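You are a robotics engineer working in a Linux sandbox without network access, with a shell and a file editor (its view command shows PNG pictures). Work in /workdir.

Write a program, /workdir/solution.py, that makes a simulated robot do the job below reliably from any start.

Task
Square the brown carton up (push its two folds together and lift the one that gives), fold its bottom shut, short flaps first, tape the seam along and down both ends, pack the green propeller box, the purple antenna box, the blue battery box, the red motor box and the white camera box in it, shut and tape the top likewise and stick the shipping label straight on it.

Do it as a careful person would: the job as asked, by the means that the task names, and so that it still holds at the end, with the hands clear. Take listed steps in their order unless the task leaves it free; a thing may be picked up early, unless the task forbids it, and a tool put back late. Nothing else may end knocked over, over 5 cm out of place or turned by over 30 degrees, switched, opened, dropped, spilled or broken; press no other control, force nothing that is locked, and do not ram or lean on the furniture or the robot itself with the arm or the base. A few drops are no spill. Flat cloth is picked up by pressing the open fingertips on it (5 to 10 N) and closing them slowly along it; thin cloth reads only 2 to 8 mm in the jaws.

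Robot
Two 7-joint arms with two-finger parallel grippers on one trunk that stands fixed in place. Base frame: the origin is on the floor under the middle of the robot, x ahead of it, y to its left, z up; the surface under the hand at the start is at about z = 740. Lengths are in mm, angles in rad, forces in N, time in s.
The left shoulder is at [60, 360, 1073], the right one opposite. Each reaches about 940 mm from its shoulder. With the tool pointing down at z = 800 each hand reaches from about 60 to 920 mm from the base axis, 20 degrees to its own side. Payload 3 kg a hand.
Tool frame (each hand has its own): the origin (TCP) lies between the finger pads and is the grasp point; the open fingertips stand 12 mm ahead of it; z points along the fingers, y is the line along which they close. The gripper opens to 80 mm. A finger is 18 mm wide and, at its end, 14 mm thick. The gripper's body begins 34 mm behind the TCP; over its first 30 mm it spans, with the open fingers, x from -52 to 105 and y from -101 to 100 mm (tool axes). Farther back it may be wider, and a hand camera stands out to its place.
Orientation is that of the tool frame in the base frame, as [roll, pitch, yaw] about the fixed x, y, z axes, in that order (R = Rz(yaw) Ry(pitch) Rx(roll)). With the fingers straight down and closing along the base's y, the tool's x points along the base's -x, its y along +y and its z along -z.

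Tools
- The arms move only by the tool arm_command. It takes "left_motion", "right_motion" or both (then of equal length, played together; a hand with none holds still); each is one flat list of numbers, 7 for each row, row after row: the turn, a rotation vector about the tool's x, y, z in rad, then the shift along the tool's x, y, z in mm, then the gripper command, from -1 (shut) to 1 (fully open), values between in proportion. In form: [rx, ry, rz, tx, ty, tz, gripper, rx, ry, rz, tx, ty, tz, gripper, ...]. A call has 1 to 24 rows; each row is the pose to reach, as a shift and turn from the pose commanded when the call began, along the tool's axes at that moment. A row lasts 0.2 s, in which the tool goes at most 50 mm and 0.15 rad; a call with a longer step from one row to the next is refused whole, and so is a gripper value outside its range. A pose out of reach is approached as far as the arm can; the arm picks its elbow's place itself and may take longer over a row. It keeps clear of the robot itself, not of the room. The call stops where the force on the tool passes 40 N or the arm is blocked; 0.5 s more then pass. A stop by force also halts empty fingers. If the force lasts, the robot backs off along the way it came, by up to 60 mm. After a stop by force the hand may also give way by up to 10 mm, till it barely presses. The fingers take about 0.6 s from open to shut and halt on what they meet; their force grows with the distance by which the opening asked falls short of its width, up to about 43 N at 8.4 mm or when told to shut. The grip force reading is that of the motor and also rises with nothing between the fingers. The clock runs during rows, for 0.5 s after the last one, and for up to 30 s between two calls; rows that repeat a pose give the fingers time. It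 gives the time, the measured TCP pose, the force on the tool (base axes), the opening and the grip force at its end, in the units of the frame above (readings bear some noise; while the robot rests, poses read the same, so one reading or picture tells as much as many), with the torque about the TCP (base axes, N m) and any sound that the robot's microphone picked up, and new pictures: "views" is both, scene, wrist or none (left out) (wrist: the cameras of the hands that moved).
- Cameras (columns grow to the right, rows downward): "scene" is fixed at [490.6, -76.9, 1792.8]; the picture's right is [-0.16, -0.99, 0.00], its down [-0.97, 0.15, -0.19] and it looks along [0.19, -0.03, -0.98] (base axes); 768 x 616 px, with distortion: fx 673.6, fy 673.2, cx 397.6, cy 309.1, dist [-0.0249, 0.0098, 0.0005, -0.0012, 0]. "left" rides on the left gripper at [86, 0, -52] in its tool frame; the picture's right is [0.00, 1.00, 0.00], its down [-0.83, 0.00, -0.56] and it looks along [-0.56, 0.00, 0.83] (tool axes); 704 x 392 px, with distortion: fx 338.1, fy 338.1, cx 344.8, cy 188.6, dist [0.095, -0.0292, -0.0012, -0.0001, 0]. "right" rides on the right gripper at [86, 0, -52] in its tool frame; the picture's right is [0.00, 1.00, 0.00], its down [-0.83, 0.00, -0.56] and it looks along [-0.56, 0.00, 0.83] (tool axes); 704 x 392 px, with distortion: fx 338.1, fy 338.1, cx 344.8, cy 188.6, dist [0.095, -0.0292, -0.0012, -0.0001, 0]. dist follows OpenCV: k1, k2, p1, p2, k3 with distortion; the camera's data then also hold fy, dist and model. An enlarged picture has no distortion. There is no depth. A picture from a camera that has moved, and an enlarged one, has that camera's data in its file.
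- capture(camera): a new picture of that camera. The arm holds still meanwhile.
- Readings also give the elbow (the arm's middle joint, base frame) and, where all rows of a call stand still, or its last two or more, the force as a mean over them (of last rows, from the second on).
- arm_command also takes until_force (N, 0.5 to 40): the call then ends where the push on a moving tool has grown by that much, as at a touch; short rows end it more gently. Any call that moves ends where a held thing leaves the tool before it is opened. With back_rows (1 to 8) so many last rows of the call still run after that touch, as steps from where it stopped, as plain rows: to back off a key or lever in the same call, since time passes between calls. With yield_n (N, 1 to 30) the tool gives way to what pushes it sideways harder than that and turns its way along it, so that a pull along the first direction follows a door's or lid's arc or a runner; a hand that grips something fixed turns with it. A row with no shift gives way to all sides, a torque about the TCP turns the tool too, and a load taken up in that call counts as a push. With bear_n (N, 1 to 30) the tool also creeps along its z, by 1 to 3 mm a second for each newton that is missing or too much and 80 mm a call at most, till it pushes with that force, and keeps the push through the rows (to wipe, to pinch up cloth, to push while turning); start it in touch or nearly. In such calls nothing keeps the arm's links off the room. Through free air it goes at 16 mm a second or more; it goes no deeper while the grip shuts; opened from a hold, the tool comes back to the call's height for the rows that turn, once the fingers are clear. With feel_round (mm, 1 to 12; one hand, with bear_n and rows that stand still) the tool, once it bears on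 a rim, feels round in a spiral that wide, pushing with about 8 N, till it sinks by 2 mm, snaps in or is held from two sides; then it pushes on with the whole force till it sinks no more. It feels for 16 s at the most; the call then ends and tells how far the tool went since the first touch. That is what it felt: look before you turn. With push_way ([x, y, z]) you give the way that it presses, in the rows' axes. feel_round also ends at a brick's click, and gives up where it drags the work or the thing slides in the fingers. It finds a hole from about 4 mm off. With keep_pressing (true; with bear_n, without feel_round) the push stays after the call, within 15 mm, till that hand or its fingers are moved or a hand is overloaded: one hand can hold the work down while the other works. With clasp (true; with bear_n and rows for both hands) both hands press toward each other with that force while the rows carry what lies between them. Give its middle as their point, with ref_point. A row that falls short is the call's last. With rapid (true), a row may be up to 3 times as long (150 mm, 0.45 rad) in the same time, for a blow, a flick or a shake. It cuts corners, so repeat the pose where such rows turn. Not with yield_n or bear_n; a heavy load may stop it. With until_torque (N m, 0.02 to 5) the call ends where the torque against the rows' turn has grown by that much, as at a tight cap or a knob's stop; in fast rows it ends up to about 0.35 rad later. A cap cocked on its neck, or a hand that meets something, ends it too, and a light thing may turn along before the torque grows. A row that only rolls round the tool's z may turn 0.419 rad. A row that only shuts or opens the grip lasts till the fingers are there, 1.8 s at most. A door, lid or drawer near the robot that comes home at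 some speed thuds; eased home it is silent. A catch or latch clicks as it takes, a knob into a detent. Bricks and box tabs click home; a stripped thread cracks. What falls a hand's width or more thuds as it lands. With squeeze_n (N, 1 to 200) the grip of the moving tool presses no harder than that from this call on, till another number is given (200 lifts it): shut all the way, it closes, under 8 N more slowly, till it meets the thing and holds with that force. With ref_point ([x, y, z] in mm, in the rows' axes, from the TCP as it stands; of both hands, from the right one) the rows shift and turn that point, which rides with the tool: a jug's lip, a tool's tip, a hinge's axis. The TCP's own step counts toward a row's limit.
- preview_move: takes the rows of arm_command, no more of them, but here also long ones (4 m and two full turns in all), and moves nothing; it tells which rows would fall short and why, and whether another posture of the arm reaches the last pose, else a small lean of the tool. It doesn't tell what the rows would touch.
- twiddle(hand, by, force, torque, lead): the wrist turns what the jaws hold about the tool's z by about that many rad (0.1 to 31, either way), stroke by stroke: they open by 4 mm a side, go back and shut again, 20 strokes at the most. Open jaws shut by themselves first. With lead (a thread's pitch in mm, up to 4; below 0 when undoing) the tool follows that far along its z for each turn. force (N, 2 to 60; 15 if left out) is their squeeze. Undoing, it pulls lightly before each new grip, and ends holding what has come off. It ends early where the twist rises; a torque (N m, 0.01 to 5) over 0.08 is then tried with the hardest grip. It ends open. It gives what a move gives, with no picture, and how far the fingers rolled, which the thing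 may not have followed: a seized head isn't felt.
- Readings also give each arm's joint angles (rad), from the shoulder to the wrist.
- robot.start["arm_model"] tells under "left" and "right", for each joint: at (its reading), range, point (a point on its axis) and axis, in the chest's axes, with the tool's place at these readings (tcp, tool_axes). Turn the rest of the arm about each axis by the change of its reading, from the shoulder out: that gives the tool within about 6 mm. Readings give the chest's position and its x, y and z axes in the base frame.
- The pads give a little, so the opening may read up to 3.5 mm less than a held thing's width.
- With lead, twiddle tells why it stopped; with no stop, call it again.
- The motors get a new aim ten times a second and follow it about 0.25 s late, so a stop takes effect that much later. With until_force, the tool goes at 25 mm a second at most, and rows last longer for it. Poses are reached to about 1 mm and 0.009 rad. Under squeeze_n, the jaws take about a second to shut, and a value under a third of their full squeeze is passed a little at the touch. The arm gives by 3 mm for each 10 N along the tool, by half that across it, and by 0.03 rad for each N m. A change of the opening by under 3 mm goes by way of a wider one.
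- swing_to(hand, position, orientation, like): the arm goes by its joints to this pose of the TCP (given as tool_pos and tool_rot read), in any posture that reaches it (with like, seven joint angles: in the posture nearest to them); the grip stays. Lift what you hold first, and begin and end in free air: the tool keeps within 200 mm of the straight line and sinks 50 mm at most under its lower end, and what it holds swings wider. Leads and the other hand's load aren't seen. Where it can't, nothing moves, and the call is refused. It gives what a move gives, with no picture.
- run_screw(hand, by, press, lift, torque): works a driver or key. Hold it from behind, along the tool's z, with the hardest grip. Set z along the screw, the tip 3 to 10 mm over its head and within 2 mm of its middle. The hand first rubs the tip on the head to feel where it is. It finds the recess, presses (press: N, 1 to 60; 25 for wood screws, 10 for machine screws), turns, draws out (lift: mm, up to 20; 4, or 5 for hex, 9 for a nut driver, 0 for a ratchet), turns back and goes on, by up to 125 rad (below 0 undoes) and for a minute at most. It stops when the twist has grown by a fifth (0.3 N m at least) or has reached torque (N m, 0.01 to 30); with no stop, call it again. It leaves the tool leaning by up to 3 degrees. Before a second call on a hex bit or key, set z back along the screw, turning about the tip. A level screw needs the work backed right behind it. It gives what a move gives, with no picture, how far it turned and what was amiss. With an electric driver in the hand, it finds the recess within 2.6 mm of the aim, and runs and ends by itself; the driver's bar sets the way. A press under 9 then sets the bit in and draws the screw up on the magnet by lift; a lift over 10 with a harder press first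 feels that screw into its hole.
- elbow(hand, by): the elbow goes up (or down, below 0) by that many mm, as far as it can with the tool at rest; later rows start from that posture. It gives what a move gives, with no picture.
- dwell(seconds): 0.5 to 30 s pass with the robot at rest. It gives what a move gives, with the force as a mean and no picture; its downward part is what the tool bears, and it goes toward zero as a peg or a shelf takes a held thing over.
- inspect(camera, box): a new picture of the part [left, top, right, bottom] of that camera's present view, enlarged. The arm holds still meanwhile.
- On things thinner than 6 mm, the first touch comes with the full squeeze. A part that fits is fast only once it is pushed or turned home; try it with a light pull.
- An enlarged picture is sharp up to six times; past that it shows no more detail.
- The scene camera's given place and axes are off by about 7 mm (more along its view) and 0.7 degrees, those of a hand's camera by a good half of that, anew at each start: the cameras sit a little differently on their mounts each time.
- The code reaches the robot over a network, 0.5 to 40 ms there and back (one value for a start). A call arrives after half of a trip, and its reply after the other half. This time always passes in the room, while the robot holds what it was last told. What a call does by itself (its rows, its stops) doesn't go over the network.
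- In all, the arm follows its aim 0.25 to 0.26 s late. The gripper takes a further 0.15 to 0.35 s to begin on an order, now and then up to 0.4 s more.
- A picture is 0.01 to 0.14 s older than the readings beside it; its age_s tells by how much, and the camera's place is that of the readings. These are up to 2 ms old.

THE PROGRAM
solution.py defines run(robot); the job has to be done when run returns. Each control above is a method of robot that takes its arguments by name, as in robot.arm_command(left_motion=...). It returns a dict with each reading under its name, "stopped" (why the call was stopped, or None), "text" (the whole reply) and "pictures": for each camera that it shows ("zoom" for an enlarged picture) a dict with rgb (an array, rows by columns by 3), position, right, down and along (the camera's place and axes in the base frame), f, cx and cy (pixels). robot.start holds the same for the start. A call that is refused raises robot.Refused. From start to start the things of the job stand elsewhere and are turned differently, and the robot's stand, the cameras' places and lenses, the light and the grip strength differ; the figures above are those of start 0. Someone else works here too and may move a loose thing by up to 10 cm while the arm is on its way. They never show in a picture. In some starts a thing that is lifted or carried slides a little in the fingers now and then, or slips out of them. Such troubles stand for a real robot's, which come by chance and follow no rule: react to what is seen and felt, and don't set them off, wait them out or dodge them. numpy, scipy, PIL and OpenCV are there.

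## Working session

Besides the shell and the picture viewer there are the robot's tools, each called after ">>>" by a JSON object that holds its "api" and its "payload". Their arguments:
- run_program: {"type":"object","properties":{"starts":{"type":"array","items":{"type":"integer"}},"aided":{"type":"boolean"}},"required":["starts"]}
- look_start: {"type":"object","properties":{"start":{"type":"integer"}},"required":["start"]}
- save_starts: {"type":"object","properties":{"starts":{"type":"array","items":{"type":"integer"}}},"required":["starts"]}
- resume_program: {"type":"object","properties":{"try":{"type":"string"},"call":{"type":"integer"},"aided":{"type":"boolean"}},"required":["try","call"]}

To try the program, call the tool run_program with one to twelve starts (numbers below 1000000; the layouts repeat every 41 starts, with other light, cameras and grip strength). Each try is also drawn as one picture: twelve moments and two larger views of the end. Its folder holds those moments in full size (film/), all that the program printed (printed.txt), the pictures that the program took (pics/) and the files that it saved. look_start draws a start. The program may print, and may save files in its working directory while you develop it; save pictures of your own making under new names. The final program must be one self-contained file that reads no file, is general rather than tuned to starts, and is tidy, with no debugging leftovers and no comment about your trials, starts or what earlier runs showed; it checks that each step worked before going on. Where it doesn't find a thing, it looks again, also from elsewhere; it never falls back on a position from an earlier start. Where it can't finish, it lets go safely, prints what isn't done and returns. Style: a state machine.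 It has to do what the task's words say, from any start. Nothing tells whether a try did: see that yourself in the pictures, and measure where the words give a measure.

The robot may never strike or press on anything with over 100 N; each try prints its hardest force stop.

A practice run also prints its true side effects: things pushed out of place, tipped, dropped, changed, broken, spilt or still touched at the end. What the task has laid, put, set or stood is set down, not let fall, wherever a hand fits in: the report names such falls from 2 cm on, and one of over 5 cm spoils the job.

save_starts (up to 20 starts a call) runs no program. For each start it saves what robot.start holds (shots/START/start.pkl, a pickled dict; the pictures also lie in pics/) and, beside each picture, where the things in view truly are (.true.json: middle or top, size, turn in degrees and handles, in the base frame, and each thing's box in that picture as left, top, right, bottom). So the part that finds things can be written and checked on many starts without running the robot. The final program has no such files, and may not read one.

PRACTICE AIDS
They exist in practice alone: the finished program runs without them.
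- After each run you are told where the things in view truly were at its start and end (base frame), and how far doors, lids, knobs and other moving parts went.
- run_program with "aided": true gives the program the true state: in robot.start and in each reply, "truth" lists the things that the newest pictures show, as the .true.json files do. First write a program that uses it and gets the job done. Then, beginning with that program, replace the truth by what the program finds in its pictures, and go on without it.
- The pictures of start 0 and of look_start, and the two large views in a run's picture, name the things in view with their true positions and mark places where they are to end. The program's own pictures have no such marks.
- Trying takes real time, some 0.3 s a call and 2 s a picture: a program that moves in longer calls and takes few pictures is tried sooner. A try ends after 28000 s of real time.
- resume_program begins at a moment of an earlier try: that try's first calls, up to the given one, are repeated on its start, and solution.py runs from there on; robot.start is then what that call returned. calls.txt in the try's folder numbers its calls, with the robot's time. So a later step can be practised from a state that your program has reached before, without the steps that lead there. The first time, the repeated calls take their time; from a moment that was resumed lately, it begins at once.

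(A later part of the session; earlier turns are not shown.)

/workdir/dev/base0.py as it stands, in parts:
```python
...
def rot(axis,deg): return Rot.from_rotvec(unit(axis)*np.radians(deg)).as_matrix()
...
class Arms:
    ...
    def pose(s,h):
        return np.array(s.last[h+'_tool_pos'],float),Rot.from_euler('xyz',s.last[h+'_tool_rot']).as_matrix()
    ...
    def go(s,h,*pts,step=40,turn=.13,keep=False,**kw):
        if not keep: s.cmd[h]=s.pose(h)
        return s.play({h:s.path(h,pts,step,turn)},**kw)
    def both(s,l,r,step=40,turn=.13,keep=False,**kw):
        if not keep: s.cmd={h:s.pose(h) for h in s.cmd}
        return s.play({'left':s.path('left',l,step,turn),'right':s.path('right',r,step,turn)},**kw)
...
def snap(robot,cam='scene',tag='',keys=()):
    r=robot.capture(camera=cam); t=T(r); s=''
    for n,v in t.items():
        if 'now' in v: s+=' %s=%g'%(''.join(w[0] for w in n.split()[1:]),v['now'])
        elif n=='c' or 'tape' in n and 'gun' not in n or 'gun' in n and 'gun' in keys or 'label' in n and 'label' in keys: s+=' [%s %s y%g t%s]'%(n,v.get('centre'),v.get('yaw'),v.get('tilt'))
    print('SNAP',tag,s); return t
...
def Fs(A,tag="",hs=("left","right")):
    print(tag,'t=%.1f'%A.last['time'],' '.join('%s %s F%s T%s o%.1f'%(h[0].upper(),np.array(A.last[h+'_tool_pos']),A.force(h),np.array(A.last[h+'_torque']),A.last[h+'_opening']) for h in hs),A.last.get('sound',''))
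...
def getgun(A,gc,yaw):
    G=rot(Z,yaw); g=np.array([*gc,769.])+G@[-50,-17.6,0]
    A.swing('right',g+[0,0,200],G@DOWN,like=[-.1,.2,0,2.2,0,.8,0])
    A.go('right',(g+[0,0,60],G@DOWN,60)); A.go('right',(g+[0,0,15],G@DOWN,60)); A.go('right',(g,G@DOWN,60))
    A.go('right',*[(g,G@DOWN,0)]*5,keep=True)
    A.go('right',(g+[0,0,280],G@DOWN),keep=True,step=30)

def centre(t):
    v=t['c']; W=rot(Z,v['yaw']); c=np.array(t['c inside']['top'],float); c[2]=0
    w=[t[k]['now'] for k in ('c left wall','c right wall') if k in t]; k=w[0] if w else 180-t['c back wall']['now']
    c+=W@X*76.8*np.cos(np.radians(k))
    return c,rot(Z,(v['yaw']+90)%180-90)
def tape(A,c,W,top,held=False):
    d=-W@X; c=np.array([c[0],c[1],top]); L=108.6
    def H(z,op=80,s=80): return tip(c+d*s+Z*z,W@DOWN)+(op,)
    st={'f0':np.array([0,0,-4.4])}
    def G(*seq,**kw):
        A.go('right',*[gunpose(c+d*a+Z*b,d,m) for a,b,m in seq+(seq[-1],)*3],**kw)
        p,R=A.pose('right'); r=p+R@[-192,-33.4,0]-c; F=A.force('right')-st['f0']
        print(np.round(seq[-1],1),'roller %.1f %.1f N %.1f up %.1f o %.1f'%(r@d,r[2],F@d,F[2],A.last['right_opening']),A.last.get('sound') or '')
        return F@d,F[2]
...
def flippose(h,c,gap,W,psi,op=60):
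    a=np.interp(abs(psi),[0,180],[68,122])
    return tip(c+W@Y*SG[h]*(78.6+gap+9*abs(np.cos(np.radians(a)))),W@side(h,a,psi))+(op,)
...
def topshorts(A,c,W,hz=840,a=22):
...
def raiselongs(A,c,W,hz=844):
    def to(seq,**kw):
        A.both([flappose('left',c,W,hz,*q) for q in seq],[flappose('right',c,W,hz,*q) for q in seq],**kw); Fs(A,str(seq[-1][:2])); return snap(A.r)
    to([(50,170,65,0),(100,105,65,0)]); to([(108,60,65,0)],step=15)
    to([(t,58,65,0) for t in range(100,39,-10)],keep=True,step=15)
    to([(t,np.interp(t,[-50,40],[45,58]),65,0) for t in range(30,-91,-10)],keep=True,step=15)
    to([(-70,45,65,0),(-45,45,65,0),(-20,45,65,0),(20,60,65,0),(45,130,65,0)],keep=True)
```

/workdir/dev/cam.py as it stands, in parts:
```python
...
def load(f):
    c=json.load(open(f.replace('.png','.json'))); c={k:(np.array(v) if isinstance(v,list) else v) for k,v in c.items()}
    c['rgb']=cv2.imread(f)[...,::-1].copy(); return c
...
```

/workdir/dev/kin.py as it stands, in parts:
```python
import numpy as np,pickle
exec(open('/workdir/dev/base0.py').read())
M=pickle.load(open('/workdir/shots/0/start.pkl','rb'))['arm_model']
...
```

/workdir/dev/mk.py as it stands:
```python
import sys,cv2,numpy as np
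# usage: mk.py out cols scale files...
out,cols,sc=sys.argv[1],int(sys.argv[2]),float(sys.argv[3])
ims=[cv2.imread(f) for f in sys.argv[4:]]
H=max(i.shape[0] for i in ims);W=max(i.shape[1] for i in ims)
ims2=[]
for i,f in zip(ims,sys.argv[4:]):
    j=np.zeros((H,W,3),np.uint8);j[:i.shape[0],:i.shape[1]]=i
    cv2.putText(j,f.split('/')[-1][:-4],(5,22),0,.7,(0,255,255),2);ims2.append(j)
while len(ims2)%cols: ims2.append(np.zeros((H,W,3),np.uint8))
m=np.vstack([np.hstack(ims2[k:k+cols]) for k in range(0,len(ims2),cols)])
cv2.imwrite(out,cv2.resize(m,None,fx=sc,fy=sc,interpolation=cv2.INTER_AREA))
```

```bash
cd /workdir; head -42 runs/032_start21/printed.txt | cut -c1-200; P=runs/032_start21/pics; python3 dev/mk.py dev/v.png 2 1 $(ls $P/*left.png | tail -11 | sed -n '1p;2p;11p') $(ls $P/*scene.png | tail -1)
```

```text
SNAP   [c [509.0, -113.0, 792.0] y1 t90] btf=-74.2 ftf=-75 bw=92.4 rtf=-0 ltf=0 bbf=90.1 fbf=90.3 rw=87.6
[ 513.22 -189.94    0.  ]
STOP stopped in row 19 (left hand): the arm was blocked (hand on something outsi
green t=366.5 L [ 525.6 -216.6 1000.1] F[ 0.3  0.  -1.4] T[-0.01 -0.02 -0.04] o34.8 
low t=370.6 L [ 525.5 -216.3  810.5] F[0.3 0.2 2. ] T[-0.25 -0.04  0.01] o34.8 
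    [([492.0, -217.0, 789.0], 17)]
None
SNAP   [c [509.0, -113.0, 792.0] y1 t90] rtf=-0 btf=-74.2 ltf=0 bw=92.4 ftf=-74.8 rw=87.6 lw=87.6 bbf=90.1
    [('gree', [496.0, -217.0, 759.0], 0), ('purp', [625.0, 169.0, 753.0], 0), ('blue', [382.0, 27.0, 756.0], 0), ('red ', [518.0, 18.0, 757.0], 0), ('whit', [620.0, -10.0, 756.0], 0)]
purple t=386.9 L [ 526.  -163.8  999.7] F[0.1 0.2 0.1] T[0.   0.   0.02] o27.0 
low t=390.9 L [ 526.1 -161.2  813.6] F[0.3 0.1 2. ] T[ 0.11 -0.01  0.04] o27.0 
    [([500.0, -162.0, 789.0], 21)]
None
SNAP   [c [509.0, -113.0, 792.0] y1 t90] rtf=-0 ftf=-75 ltf=0 btf=-74.2 rw=87.6 bw=92.4 lw=87.6 fbf=90.2
    [('gree', [496.0, -217.0, 759.0], 0), ('purp', [506.0, -161.0, 760.0], 0), ('blue', [382.0, 27.0, 756.0], 0), ('red ', [518.0, 18.0, 757.0], 0), ('whit', [620.0, -10.0, 756.0], 0)]
red t=405.7 L [ 563.1 -210.1 1001.1] F[ 0.  -0.6 -0.6] T[ 0.01 -0.01  0.01] o42.5 
low t=409.8 L [ 563.5 -213.7  813.7] F[-0.8 -1.3  1.9] T[-0.24  0.04 -0.05] o42.5 
    [([564.0, -214.0, 796.0], 0)]
None
SNAP   [c [509.0, -129.0, 792.0] y1 t90] rtf=-0 btf=-74.2 ftf=-74.9 rw=87.6 ltf=0 bw=92.4 rbf=89.9 bbf=90
    [('gree', [495.0, -233.0, 759.0], 0), ('purp', [505.0, -177.0, 760.0], 0), ('blue', [382.0, 27.0, 756.0], 0), ('red ', [573.0, -215.0, 774.0], 35), ('whit', [620.0, -10.0, 756.0], 0)]
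white t=425.6 L [ 558.9 -165.3 1000.7] F[-0.7  0.4 -0.4] T[ 0.   -0.01  0.  ] o39.5 
SHORT left 19 [ 0.39  0.88  0.58  1.41 -0.53  1.    1.1 ] time: 428.1 left_tool_pos: [559.8, -168.4, 869.0] left_tool_rot: [-3.14, 0.012, -3.122] left_contact_force: [-4.7, -1.1, 28.2] left_torque: [0
STOP stopped in row 2 (left hand): the force on the tool changed by as much as w
low t=429.1 L [ 560.4 -170.9  869.1] F[ 0.6 -2.2  4.3] T[0.09 0.05 0.03] o42.2 
    [([560.0, -169.0, 856.0], 14)]
None
SNAP   [c [507.0, -137.0, 792.0] y-11 t90] rtf=0.2 ftf=-74.9 ltf=0 rw=87.6 btf=-73.1 bw=92.4 rbf=89.9 lw=87.6
    [('gree', [474.0, -233.0, 759.0], 0), ('purp', [494.0, -181.0, 760.0], 0), ('blue', [382.0, 27.0, 756.0], 0), ('red ', [555.0, -227.0, 774.0], 33), ('whit', [574.0, -176.0, 767.0], 90)]
blue t=445.3 L [ 525.3 -189.3 1000.2] F[ 0.7  0.2 -1.7] T[ 0.03 -0.02 -0.01] o37.7 
STOP stopped in row 8 (left hand): the force on the tool changed by as much as w
low t=449.5 L [ 527.2 -187.7  820.6] F[-1.  -0.2 -0.4] T[ 0.   -0.02  0.01] o37.7 
    [([510.0, -188.0, 804.0], 1)]
None
SNAP   [c [507.0, -130.0, 792.0] y-9 t90] rtf=0.2 ftf=-75 ltf=0 btf=-73.1 rw=87.6 bw=92.4 lw=87.6 rbf=89.9
    [('gree', [476.0, -228.0, 759.0], 0), ('purp', [495.0, -175.0, 760.0], 0), ('blue', [510.0, -186.0, 793.0], 6), ('red ', [564.0, -219.0, 764.0], 0), ('whit', [575.0, -168.0, 767.0], 90)]
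SNAP   [c [507.0, -130.0, 792.0] y-9 t90] ftf=-75 ltf=0 rtf=0.2 btf=-73.1 lw=87.6 rw=87.6 bw=92.4 fbf=90.2 lbf=89.9
Traceback (most recent call last):
```

View /workdir/dev/v.png

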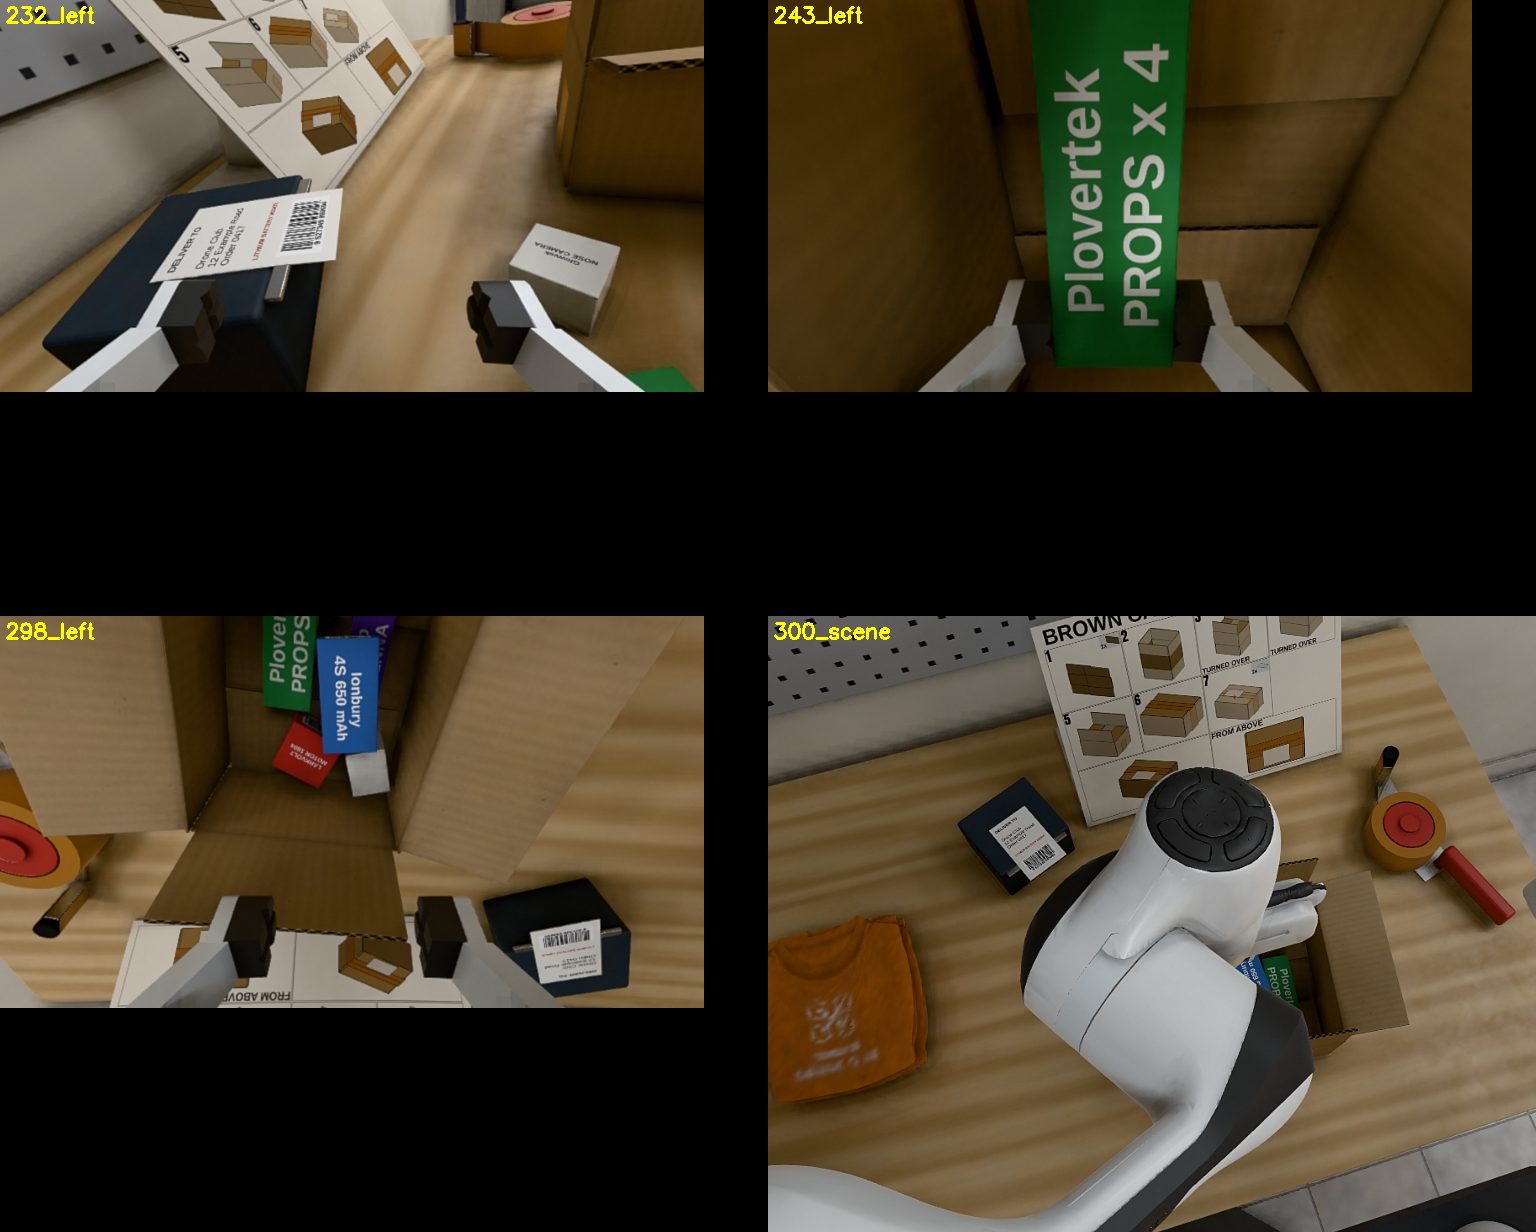

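```bash
cd /workdir; tail -2 runs/032_start21/calls.txt; python3 - <<'EOF'
s=open('dev/base0.py').read()
a=s.index('def centre(t):'); b=s.index('def tape(A')
s=s[:a]+'''def centre(t):
    v=t['c']; W=rot(Z,v['yaw']); c=np.array(v['centre'],float); up=c[2]<830; c[2]=0
    c+=W@np.array([3.2,-76.8 if up else -76.8,0]) if up else W@np.array([3.2,-76.8,0])
    return c,rot(Z,(v['yaw']+90)%180-90)
'''+s[b:]
s+='''
def shift(A,c0,W0,c1,W1):
    c0=np.r_[c0[:2],808.]; c1=np.r_[c1[:2],808.]
    def to(seq,**kw): A.both([flippose('left',*q) for q in seq],[flippose('right',*q) for q in seq],**kw)
    to([(c0+Z*60,45,W0,0),(c0,30,W0,0)]); to([(c0,18,W0,0)])
    to([(c0,-5,W0,0)],step=6,keep=True); Fs(A,'clasp')
    to([(c0+Z*8,-5,W0,0),(c1+Z*8,-5,W1,0)],keep=True,step=25); Fs(A,'air'); to([(c1,-5,W1,0)],keep=True,step=4); Fs(A,'down')
    to([(c1,20,W1,0),(c1+Z*200,50,W1,0)],keep=True,step=20)
'''
open('dev/base0.py','w').write(s)
EOF
cat > dev/e15.py <<'EOF'
def run(robot):
    A=Arms(robot)
    c,W=centre(snap(robot)); print(c)
    topshorts(A,c,W)
    c,W=centre(snap(robot)); print(c)
    raiselongs(A,c,W)
    c,W=centre(snap(robot)); print(c)
    shift(A,c,W,np.array([592,-200]),rot(Z,8))
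    c,W=centre(snap(robot)); print(c)
    A.go('right',(A.pose('right')[0]+[0,-50,60],None))
    getgun(A,(623,-504),19)
EOF
cat dev/base0.py dev/e15.py > solution.py; python3 - <<'EOF'
import json,numpy as np
L=[]
for i in range(41):
    T={}
    for c in ['left','right','scene']:
        for t in json.load(open(f'/workdir/shots/{i}/pics/000_{c}.true.json'))['things']: T.setdefault(t['name'],t)
    print(i,' '.join('%s(%d,%d,%d)'%(n[0],*t['centre'][:2],t['yaw']) for n,t in sorted(T.items()) if ' box' in n))
EOF
```

```text
253 455.1 s arm_command
254 455.1 s capture
0 b(669,35,96) g(511,104,-103) p(674,130,-96) r(537,28,-108) w(785,22,-177)
1 b(705,-115,-105) g(738,-28,-83) p(760,58,87) r(645,-3,93) w(583,-107,-114)
2 b(669,-17,168) g(529,105,-103) p(655,175,75) r(644,85,-74) w(483,177,177)
3 b(452,-12,142) g(689,-13,-123) p(620,94,-82) r(441,89,71) w(520,91,57)
4 b(544,102,-52) g(441,260,121) p(665,211,-140) r(449,84,-40) w(554,205,20)
5 b(626,76,52) g(795,134,-75) p(669,179,-159) r(595,190,-119) w(764,53,95)
6 b(721,-19,-106) g(786,-232,6) p(767,82,96) r(544,-91,87) w(615,46,-76)
7 b(745,3,24) g(668,95,-103) p(592,2,-171) r(721,168,-92) w(544,145,-69)
8 b(531,5,-15) g(651,-9,68) p(594,162,94) r(428,-16,173) w(485,111,-164)
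9 b(685,-21,-94) g(527,-60,106) p(641,121,-100) r(622,43,-76) w(540,78,-10)
10 b(684,34,32) g(439,158,-68) p(574,217,83) r(686,132,99) w(535,108,104)
11 b(693,126,83) g(687,57,-88) p(577,123,-112) r(579,49,178) w(640,-106,-146)
12 b(567,115,83) g(754,2,-86) p(502,-27,-13) r(744,128,155) w(642,25,75)
13 b(780,41,-103) g(745,116,-95) p(771,205,68) r(603,18,117) w(597,192,72)
14 b(707,-23,-68) g(635,88,-80) p(524,56,-32) r(609,-57,-15) w(521,-37,-23)
15 b(593,12,12) g(698,25,-84) p(628,113,33) r(501,-22,-168) w(483,103,-155)
16 b(649,18,-81) g(695,103,-94) p(676,160,-95) r(588,163,167) w(529,68,-104)
17 b(767,91,-18) g(504,88,-18) p(589,206,-1) r(648,109,-122) w(525,191,155)
18 b(502,-38,15) g(722,-1,2) p(620,120,-70) r(422,-38,-70) w(655,7,68)
19 b(740,-18,-12) g(616,9,-25) p(683,130,-109) r(481,-16,-159) w(583,123,114)
20 b(771,11,-92) g(804,122,-178) p(680,88,-83) r(563,6,91) w(669,180,171)
21 b(382,27,-137) g(617,77,122) p(625,169,80) r(518,18,-85) w(620,-10,-17)
22 b(661,44,28) g(492,54,-16) p(607,144,-126) r(792,-2,172) w(468,191,-151)
23 b(633,-9,40) g(662,89,-117) p(615,186,83) r(547,70,-77) w(550,-28,96)
24 b(694,-5,-104) g(596,94,170) p(686,130,-80) r(536,-5,-158) w(467,144,57)
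25 b(739,62,-18) g(531,246,179) p(724,223,169) r(649,125,49) w(465,178,-42)
26 b(623,-10,-147) g(597,97,-101) p(679,179,105) r(476,39,124) w(474,144,-16)
27 b(674,11,-31) g(796,81,-81) p(770,167,-46) r(547,69,32) w(639,173,55)
28 b(698,67,141) g(508,73,-146) p(576,198,-83) r(604,4,118) w(790,227,113)
29 b(560,65,62) g(680,115,106) p(701,188,-104) r(682,35,131) w(555,158,-100)
30 b(568,59,100) g(703,35,-104) p(688,111,-93) r(684,-40,-10) w(582,131,-121)
31 b(656,60,-13) g(709,157,-63) p(578,215,-142) r(482,29,-170) w(587,89,-160)
32 b(791,-4,56) g(746,134,-65) p(889,-97,127) r(660,40,112) w(799,-88,-174)
33 b(591,31,-100) g(635,177,89) p(480,182,94) r(473,22,-66) w(453,107,144)
34 b(560,-34,-15) g(548,125,-108) p(724,96,-107) r(746,-33,90) w(667,-3,-94)
35 b(559,82,40) g(670,161,-130) p(518,269,62) r(633,261,-13) w(442,144,78)
36 b(776,61,-94) g(650,-68,1) p(509,56,-69) r(495,-44,-112) w(571,-34,56)
37 b(654,171,-142) g(648,46,-76) p(533,84,-13) r(533,-17,-173) w(462,55,119)
38 b(534,26,152) g(622,130,-49) p(627,233,91) r(364,49,-165) w(454,174,-90)
39 b(714,3,-103) g(547,46,76) p(724,121,120) r(795,-121,-123) w(569,125,158)
40 b(709,75,-126) g(686,252,168) p(580,252,105) r(545,155,-42) w(838,42,-60)
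```

```bash
cd /workdir; ls; ls dev runs; cat dev/base0.py; cat dev/e15.py
```

```text
dev
pics
runs
shots
solution.py
start0
dev:
base0.py
cam.py
e1.py
e10.py
e11.py
e12.py
e13.py
e14.py
e15.py
e2.py
e3.py
e4.py
e5.py
e6.py
e7.py
e8.py
e9.py
k1.py
k2.py
k3.py
k4.py
k5.py
k6.py
k7.py
k8.py
kin.py
m0.png
m1.png
m2.png
m3.png
m4.png
mk.py
mont.py
tab.py
v.png
v2.png

runs:
002_start1
005_start0
006_start0
007_start21
008_start21
009_start21
010_start21
011_start21
012_start21
013_start21
014_start21
015_start21
016_start21
017_start21
018_start21
019_start21
020_start21
021_start21
022_start21
023_start21
024_start21
025_start21
026_start21
027_start21
028_start21
029_start21
030_start21
031_start21
032_start21
import numpy as np, cv2, json, pickle, os, sys, time
from scipy.spatial.transform import Rotation as Rot, Slerp
np.set_printoptions(precision=2, suppress=True, linewidth=200)
def unit(v):
    v=np.asarray(v,float); return v/np.linalg.norm(v)
def frame(z,x):
    z=unit(z); x=np.asarray(x,float); x=unit(x-z*(x@z)); return np.column_stack([x,np.cross(z,x),z])
def rot(axis,deg): return Rot.from_rotvec(unit(axis)*np.radians(deg)).as_matrix()
DOWN=np.diag([-1.,1,-1])
Z=np.array([0,0,1.]);X=np.array([1.,0,0]);Y=np.array([0,1.,0])
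class Arms:
    def __init__(s,robot):
        s.r=robot; s.last=robot.start; s.grip={h:np.clip(robot.start[h+'_opening']/40-1,-1,1) for h in('left','right')}
        s.cmd={h:s.pose(h) for h in('left','right')}
    def pose(s,h):
        return np.array(s.last[h+'_tool_pos'],float),Rot.from_euler('xyz',s.last[h+'_tool_rot']).as_matrix()
    def force(s,h): return np.array(s.last[h+'_contact_force'])
    def path(s,h,pts,step=40,turn=.13):
        p,R=s.cmd[h]; g=s.grip[h]; out=[]
        for w in pts:
            q=p if w[0] is None else np.array(w[0],float); Q=R if w[1] is None else w[1]
            g2=g if len(w)<3 or w[2] is None else w[2]/40-1
            rv=Rot.from_matrix(R.T@Q).as_rotvec()
            n=max(1,int(np.ceil(max(np.linalg.norm(q-p)/step,np.linalg.norm(rv)/turn))))
            for i in range(1,n+1): out.append((p+(q-p)*i/n,R@Rot.from_rotvec(rv*i/n).as_matrix(),g2))
            p,R,g=q,Q,g2
        return out
    def play(s,rows,views='none',**kw):
        n=max(len(v) for v in rows.values())
        rows={h:v+[v[-1]]*(n-len(v)) for h,v in rows.items()}
        for a in range(0,n,24):
            args={}
            for h,v in rows.items():
                p,R=s.cmd[h]; m=[]
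                for q,Q,g in v[a:a+24]:
                    m+=list(Rot.from_matrix(R.T@Q).as_rotvec())+list(R.T@(q-p))+[g]
                args[h+'_motion']=[float(x) for x in m]
            if a+24>=n and views!='none': args['views']=views
            s.last=s.r.arm_command(**args,**kw)
            for h,v in rows.items():
                q,Q,g=v[a:a+24][-1]; s.grip[h]=g
                s.cmd[h]=(q,Q)
                e=np.linalg.norm(s.pose(h)[0]-q)
                if e>12 and not s.last['stopped']: print('SHORT',h,round(e),np.array(s.last[h+'_joint angles']),s.last['text'][:200].replace('\n',' '))
                if s.last['stopped'] or 'bear_n' in kw or 'yield_n' in kw: s.cmd[h]=s.pose(h)
            if s.last['stopped']: print('STOP',s.last['stopped'][:75]); break
        return s.last
    def go(s,h,*pts,step=40,turn=.13,keep=False,**kw):
        if not keep: s.cmd[h]=s.pose(h)
        return s.play({h:s.path(h,pts,step,turn)},**kw)
    def both(s,l,r,step=40,turn=.13,keep=False,**kw):
        if not keep: s.cmd={h:s.pose(h) for h in s.cmd}
        return s.play({'left':s.path('left',l,step,turn),'right':s.path('right',r,step,turn)},**kw)
    def swing(s,h,p,R,like=None):
        kw={} if like is None else {'like':[float(x) for x in like]}
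        s.last=s.r.swing_to(hand=h,position=[float(x) for x in p],orientation=[float(x) for x in Rot.from_matrix(R).as_euler('xyz')],**kw)
        s.cmd[h]=s.pose(h)
    def show(s,tag=''):
        for h in('left','right'):
            print(tag,h,np.array(s.last[h+'_tool_pos']),'err',s.pose(h)[0]-s.cmd[h][0],'F',s.force(h),'op',s.last[h+'_opening'],'q',np.array(s.last[h+'_joint angles']))
    def look(s,h,eye,target,upv):
        # camera at eye, looking at target
        al=unit(np.array(target,float)-eye); dn=np.array(upv,float); dn=unit(dn-al*(dn@al)); rt=np.cross(dn,al)
        C=np.column_stack([rt,dn,al]); Ct=np.column_stack([[0,1,0],unit([-.827,0,-.562]),unit([-.562,0,.827])])
        R=C@Ct.T; return np.array(eye,float)-R@np.array([86,0,-52.]),R
def things(rep):
    t=rep.get('truth'); 
    return t
def T(rep):
    return {t['name'].replace('brown carton','c'):t for t in rep.get('truth') or []}
def snap(robot,cam='scene',tag='',keys=()):
    r=robot.capture(camera=cam); t=T(r); s=''
    for n,v in t.items():
        if 'now' in v: s+=' %s=%g'%(''.join(w[0] for w in n.split()[1:]),v['now'])
        elif n=='c' or 'tape' in n and 'gun' not in n or 'gun' in n and 'gun' in keys or 'label' in n and 'label' in keys: s+=' [%s %s y%g t%s]'%(n,v.get('centre'),v.get('yaw'),v.get('tilt'))
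    print('SNAP',tag,s); return t
def tip(p,R,x=0,y=0,z=12):
    return np.array(p,float)-R@np.array([x,y,z],float),R
def Fs(A,tag="",hs=("left","right")):
    print(tag,'t=%.1f'%A.last['time'],' '.join('%s %s F%s T%s o%.1f'%(h[0].upper(),np.array(A.last[h+'_tool_pos']),A.force(h),np.array(A.last[h+'_torque']),A.last[h+'_opening']) for h in hs),A.last.get('sound',''))
RR=rot(Z,90)@DOWN; RL=rot(Z,-90)@DOWN
SG={'left':1,'right':-1}
def side(h,a,psi=0):
    return rot(Y,psi)@rot(X,-SG[h]*a)@(RR if h=='left' else RL)
def carry(A,c0,az0,c1,az1,half,psi0=0,psi1=0,lift=15,a=68):
    def P(h,c,gap,psi,az,op=60):
        W=rot(Z,az-90)
        return tip(c+W@Y*SG[h]*(half+gap),W@side(h,a,psi),9)+(op,)
    def to(seq,**kw): A.both([P('left',*q) for q in seq],[P('right',*q) for q in seq],**kw)
    to([(c0+[0,0,150],50,psi0,az0),(c0,30,psi0,az0)])
    to([(c0,20,psi0,az0)])
    to([(c0,-4,psi0,az0)],step=6,keep=True); Fs(A,'clasp')
    up=np.array([0,0,lift])
    to([(c0+up+(c1-c0)*t,-4,psi0+(psi1-psi0)*t,az0+(az1-az0)*t) for t in np.linspace(0,1,14)]+[(c1+[0,0,8],-4,psi1,az1)],keep=True)
    to([(c1,-4,psi1,az1)],keep=True,step=4); Fs(A,'down')
    to([(c1,20,psi1,az1),(c1+[0,0,150],60,psi1,az1)],keep=True,step=20)
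def gunpose(roller,d,m,grip=-50):
    m=np.radians(m); xg=-Z*np.cos(m)+d*np.sin(m); yg=-Z*np.sin(m)-d*np.cos(m); G=np.column_stack([xg,yg,np.cross(xg,yg)])
    return roller+G@[grip-142,-17.6+51,0], G@DOWN
def tapes(t):
    for n,v in t.items():
        if 'tape' in n: print('   ',{k:w for k,w in v.items() if k!='box'})
def ccentre(t):
    v=t['c inside']; return np.array([v['top'][0],v['top'][1],0.]),v['yaw']
def yawop(A,c0,c1,top,reach=76.8,lift=6):
    def P(c,a,z,op): W=rot(Z,a); return c+W@[-reach,0,0]+Z*z,W@RR,op
    z=top-13
    A.go('left',P(c0,0,z+80,50)); A.go('left',P(c0,0,z+35,50)); A.go('left',P(c0,0,z,50),step=15)
    A.go('left',*[P(c0,0,z,0)]*4,keep=True); Fs(A,'grip')
    A.go('left',*[P(c0+(c1-c0)*t,-90*t,z+lift,0) for t in np.linspace(0,1,19)],P(c1,-90,z,0),keep=True); Fs(A,'set'); snap(A.r)
    A.go('left',*[P(c1,-90,z,40)]*4,P(c1,-90,z+80,40),keep=True)
def longs(A,c,W,hz):
    def P(h,th,r,off=0,up=0,a=65):
        s=SG[h]; t=np.radians(th)
        d=np.array([0,-s*np.sin(t),np.cos(t)]); n=np.array([0,s*np.cos(t),np.sin(t)])
        return tip(c+Z*(hz+up)+W@(Y*s*76.8+d*r+n*(1.8+off)),W@side(h,a),-9)+(6,)
    def to(seq,**kw):
        A.both([P('left',*q) for q in seq],[P('right',*q) for q in seq],**kw); Fs(A,str(seq[-1])); t=snap(A.r); return t
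    to([(0,45,70,90),(0,45,30)])
    to([(0,45,15)])
    to([(t,45) for t in range(0,91,10)],keep=True,step=15)
    to([(70,45),(45,45),(30,45,15),(0,45,60,60)],keep=True)
def getgun(A,gc,yaw):
    G=rot(Z,yaw); g=np.array([*gc,769.])+G@[-50,-17.6,0]
    A.swing('right',g+[0,0,200],G@DOWN,like=[-.1,.2,0,2.2,0,.8,0])
    A.go('right',(g+[0,0,60],G@DOWN,60)); A.go('right',(g+[0,0,15],G@DOWN,60)); A.go('right',(g,G@DOWN,60))
    A.go('right',*[(g,G@DOWN,0)]*5,keep=True)
    A.go('right',(g+[0,0,280],G@DOWN),keep=True,step=30)

def centre(t):
    v=t['c']; W=rot(Z,v['yaw']); c=np.array(v['centre'],float); up=c[2]<830; c[2]=0
    c+=W@np.array([3.2,-76.8 if up else -76.8,0]) if up else W@np.array([3.2,-76.8,0])
    return c,rot(Z,(v['yaw']+90)%180-90)
def tape(A,c,W,top,held=False):
    d=-W@X; c=np.array([c[0],c[1],top]); L=108.6
    def H(z,op=80,s=80): return tip(c+d*s+Z*z,W@DOWN)+(op,)
    st={'f0':np.array([0,0,-4.4])}
    def G(*seq,**kw):
        A.go('right',*[gunpose(c+d*a+Z*b,d,m) for a,b,m in seq+(seq[-1],)*3],**kw)
        p,R=A.pose('right'); r=p+R@[-192,-33.4,0]-c; F=A.force('right')-st['f0']
        print(np.round(seq[-1],1),'roller %.1f %.1f N %.1f up %.1f o %.1f'%(r@d,r[2],F@d,F[2],A.last['right_opening']),A.last.get('sound') or '')
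        return F@d,F[2]
    if not held:
        G((-150,90,5))
        A.go('left',H(110));A.go('left',H(65)); A.go('left',H(8),H(-9),keep=True,step=8); Fs(A,'hold',['left']); snap(A.r)
    G((-140,30,2),(-136,-58,2)); G((-128,-58,2)); st['f0']=A.force('right')
    a=-128
    while a<-104:
        a+=3
        if G((a,-58,2),keep=True)[0]<-3: break
    G((a,-12,2),keep=True,step=6)
    ds=a+L+5; b=9
    G((a,0,2),(a+3,8,2),(-L+ds+7,b,2),keep=True,step=5)
    def bear(s,m,b,want,k):
        for i in range(5):
            f=G((s+ds,b,m),keep=True,step=12,turn=.06)[1]
            b-=np.clip((want-f)/k,-2.5,2.5)
            if f>want*.55: break
        return b
    for s in (-101,-70,-38,-5): b=bear(s,2,b,9,2.5)
    p,R=A.pose('left'); A.go('left',(p+[0,0,30],R),step=10)
    def H2(z,out=0): return tip(c+W@[10,55+out,z],W@side('left',65),-9)+(50,)
    A.go('left',(p+W@[-20,120,60],R),H2(50,60),H2(20)); A.go('left',H2(10)); A.go('left',H2(-10),keep=True,step=5); Fs(A,'hold2',['left'])
    for s,m in ((25,-14),(50,-28),(76,-40),(102,-50)): b=bear(s,m,b,np.interp(m,[-50,0],[6,9]),2)
    G((L+ds+6,b+1,-50),(L+ds+18,b,-50),(L+ds+18,b-24,-50),keep=True,step=4)
    e=14
    while e>0:
        e-=2
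        if G((L+ds+e,b-24,-50),keep=True,step=4)[0]>2.5: break
    for z in (-38,-52,-66):
        n,u=G((L+ds+e,b+z,-50),keep=True,step=6); e-=np.clip((4-n)/1.2,-2,2)
    for m in (-43,-36,-29): G((L+ds+e+2,b-66,m),keep=True,turn=.04)
    G((L+ds+35,b-66,-29),keep=True,step=6)
    A.go('left',H2(20),H2(80,60),keep=True); A.r.capture(camera='left')
    A.go('left',A.look('left',c+[-120,230,40],c+[-120,0,-20],-Z)); A.r.capture(camera='left')
    A.go('left',H2(120,160))
    G((L+45,-20,-26),(L+45,90,-10),keep=True)
def putgun(A,gc,yaw):
    G=rot(Z,yaw); g=np.array([*gc,769.])+G@[-50,-17.6,0]
    A.go('right',(g+[-60,60,340],None),(g+[0,0,280],G@DOWN),(g+[0,0,30],G@DOWN)); A.go('right',(g+[0,0,10],G@DOWN)); Fs(A,'gun',['right'])
    A.go('right',(g-[0,0,5],G@DOWN),keep=True,step=2,until_force=5); Fs(A,'gun down',['right'])
    A.go('right',*[(None,None,60)]*4,(g+[0,0,200],G@DOWN,60))
def flippose(h,c,gap,W,psi,op=60):
    a=np.interp(abs(psi),[0,180],[68,122])
    return tip(c+W@Y*SG[h]*(78.6+gap+9*abs(np.cos(np.radians(a)))),W@side(h,a,psi))+(op,)
def flip(A,c0,W0,c1,W1,sg):
    c0=np.array([c0[0],c0[1],851.]); c1=np.array([c1[0],c1[1],808.])
    def to(seq,**kw): A.both([flippose('left',*q) for q in seq],[flippose('right',*q) for q in seq],**kw)
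    for h in ('left','right'): A.swing(h,*flippose(h,c0+Z*150,70,W0,sg*180)[:2],like=LIKE[h])
    to([(c0+Z*60,40,W0,sg*180),(c0,30,W0,sg*180)]); to([(c0,18,W0,sg*180)]); A.show()
    to([(c0,-4,W0,sg*180)],step=6,keep=True); Fs(A,'clasp')
    sl=Slerp([0,1],Rot.from_matrix([W0,W1])); u0=np.r_[c0[:2],925]; u1=np.r_[c1[:2],925]
    to([(u0,-4,W0,sg*180)]+[(u0+(u1-u0)*t,-4,sl(t).as_matrix(),sg*180*(1-t)) for t in np.linspace(0,1,12)[1:]],keep=True,step=25); Fs(A,'air'); snap(A.r)
    to([(c1+Z*10,-4,W1,0)],keep=True,step=25); to([(c1,-4,W1,0)],keep=True,step=4); Fs(A,'down')
    to([(c1,20,W1,0),(c1+Z*200,50,W1,0)],keep=True,step=20)
def flappose(h,c,W,hz,th,r,a,inner,off=0,op=6):
    s=SG[h]; t=np.radians(th); e=np.array([0,s*np.sin(t),np.cos(t)]); n=np.array([0,s*np.cos(t),-np.sin(t)])*(-1 if inner else 1)
    R=side(h,a)
    return tip(np.array([c[0],c[1],hz])+W@(Y*s*76.8+e*r+n*(1.8+9*abs(R[:,0]@n)+off)),W@R)+(op,)
def openlongs(A,c,W,far=150):
    def to(seq,**kw):
        A.both([flappose('left',c,W,844,*q) for q in seq],[flappose('right',c,W,844,*q) for q in seq],**kw); Fs(A,str(seq[-1][:2])); return snap(A.r)
    to([(0,150,45,1,12,40),(0,95,45,1,12,40)]); to([(0,68,45,1,12,40)])
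    to([(t,np.interp(t,[0,45,90],[68,62,54]),45,1,0,40) for t in range(0,91,10)],keep=True,step=15)
    to([(t,54,45,1,0,40) for t in range(100,far+1,10)],keep=True,step=15)
    to([(t,54,45,1,0,40) for t in range(far,50,-15)]+[(40,150,45,1,0,40)],keep=True)
LIKE={'left':[.21,.6,.51,1.83,1.64,.43,-2.43],'right':[-.17,.5,.03,1.98,1.01,1.25,-2.53]}
BOX={'green':(36,104,24),'purple':(28,88,26),'blue':(38,72,32),'red':(44,44,34),'white':(40,40,32)}
def packone(A,name,xy,yaw,c,W,px,py,e,beta):
    w,l,h=BOX[name]
    n=4 if w==l else 2
    az=min(((yaw+90+k*360/n+180)%360-180 for k in range(n)),key=abs)
    B=rot(Z,az); R=B@rot(Y,beta)@DOWN
    g=np.array([*xy,740+h])+B@[e,0,0]-Z*0
    g=g-Z*(11 if beta==0 else 12)-R[:,2]*12
    A.go('left',(np.r_[g[:2],1000],R,w+30),(g-R[:,2]*45,R,w+30)); A.go('left',(g-R[:,2]*20,R)); A.go('left',(g,R),step=10)
    A.go('left',*[(g,R,0)]*4,keep=True,squeeze_n=25)
    up=c+W@[px,py,1000]
    A.go('left',(np.r_[g[:2],1000],R),(up,W@DOWN),keep=True); A.go('left',(up,W@DOWN),(up,None),(up,None),(up,None)); Fs(A,name,['left'])
    A.go('left',(c+W@[px,py,900],W@DOWN),(c+W@[px,py,850],W@DOWN),step=25)
    A.go('left',(c+W@[px,py,811],W@DOWN),keep=True,step=5,until_force=5); Fs(A,'low',['left']); t=T(A.r.capture(camera='left')); print('   ',[(v['centre'],v.get('tilt')) for k,v in t.items() if name in k])
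    A.go('left',*[(None,None,w+8)]*4); p,R=A.pose('left'); A.go('left',(p+Z*150,R),step=25); print(A.last.get('sound'))
    t=snap(A.r,'left'); print('   ',[(k[:4],v['centre'],v.get('tilt')) for k,v in t.items() if ' box' in k])
def topshorts(A,c,W,hz=840,a=22):
    def P(h,i,z,roll=15):
        s=-SG[h]; R=rot(Y,roll*s)@side(h,a); y=40*np.sign(R[0,1])*-s
        return tip(np.r_[c[:2],hz]+W@np.array([s*(106.8-i),0,z]),W@R,-9,y)+(80,)
    def to(seq,**kw):
        A.both([P('left',*q) for q in seq],[P('right',*q) for q in seq],**kw); Fs(A,str(seq[-1])); return snap(A.r)
    to([(-60,140),(-35,45)]); A.show()
    to([(-25,45),(0,42),(20,32),(29,15),(29,0)],keep=True,step=12)
    to([(29,-12),(22,-26,10)],keep=True,step=8)
    to([(14,-27,6),(7,-27,3)],keep=True,step=5)
    to([(20,-25,10),(29,-10),(29,20),(20,100),(-60,140)],keep=True,step=15)
def raiselongs(A,c,W,hz=844):
    def to(seq,**kw):
        A.both([flappose('left',c,W,hz,*q) for q in seq],[flappose('right',c,W,hz,*q) for q in seq],**kw); Fs(A,str(seq[-1][:2])); return snap(A.r)
    to([(50,170,65,0),(100,105,65,0)]); to([(108,60,65,0)],step=15)
    to([(t,58,65,0) for t in range(100,39,-10)],keep=True,step=15)
    to([(t,np.interp(t,[-50,40],[45,58]),65,0) for t in range(30,-91,-10)],keep=True,step=15)
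    to([(-70,45,65,0),(-45,45,65,0),(-20,45,65,0),(20,60,65,0),(45,130,65,0)],keep=True)

def shift(A,c0,W0,c1,W1):
    c0=np.r_[c0[:2],808.]; c1=np.r_[c1[:2],808.]
    def to(seq,**kw): A.both([flippose('left',*q) for q in seq],[flippose('right',*q) for q in seq],**kw)
    to([(c0+Z*60,45,W0,0),(c0,30,W0,0)]); to([(c0,18,W0,0)])
    to([(c0,-5,W0,0)],step=6,keep=True); Fs(A,'clasp')
    to([(c0+Z*8,-5,W0,0),(c1+Z*8,-5,W1,0)],keep=True,step=25); Fs(A,'air'); to([(c1,-5,W1,0)],keep=True,step=4); Fs(A,'down')
    to([(c1,20,W1,0),(c1+Z*200,50,W1,0)],keep=True,step=20)
def run(robot):
    A=Arms(robot)
    c,W=centre(snap(robot)); print(c)
    topshorts(A,c,W)
    c,W=centre(snap(robot)); print(c)
    raiselongs(A,c,W)
    c,W=centre(snap(robot)); print(c)
    shift(A,c,W,np.array([592,-200]),rot(Z,8))
    c,W=centre(snap(robot)); print(c)
    A.go('right',(A.pose('right')[0]+[0,-50,60],None))
    getgun(A,(623,-504),19)
```

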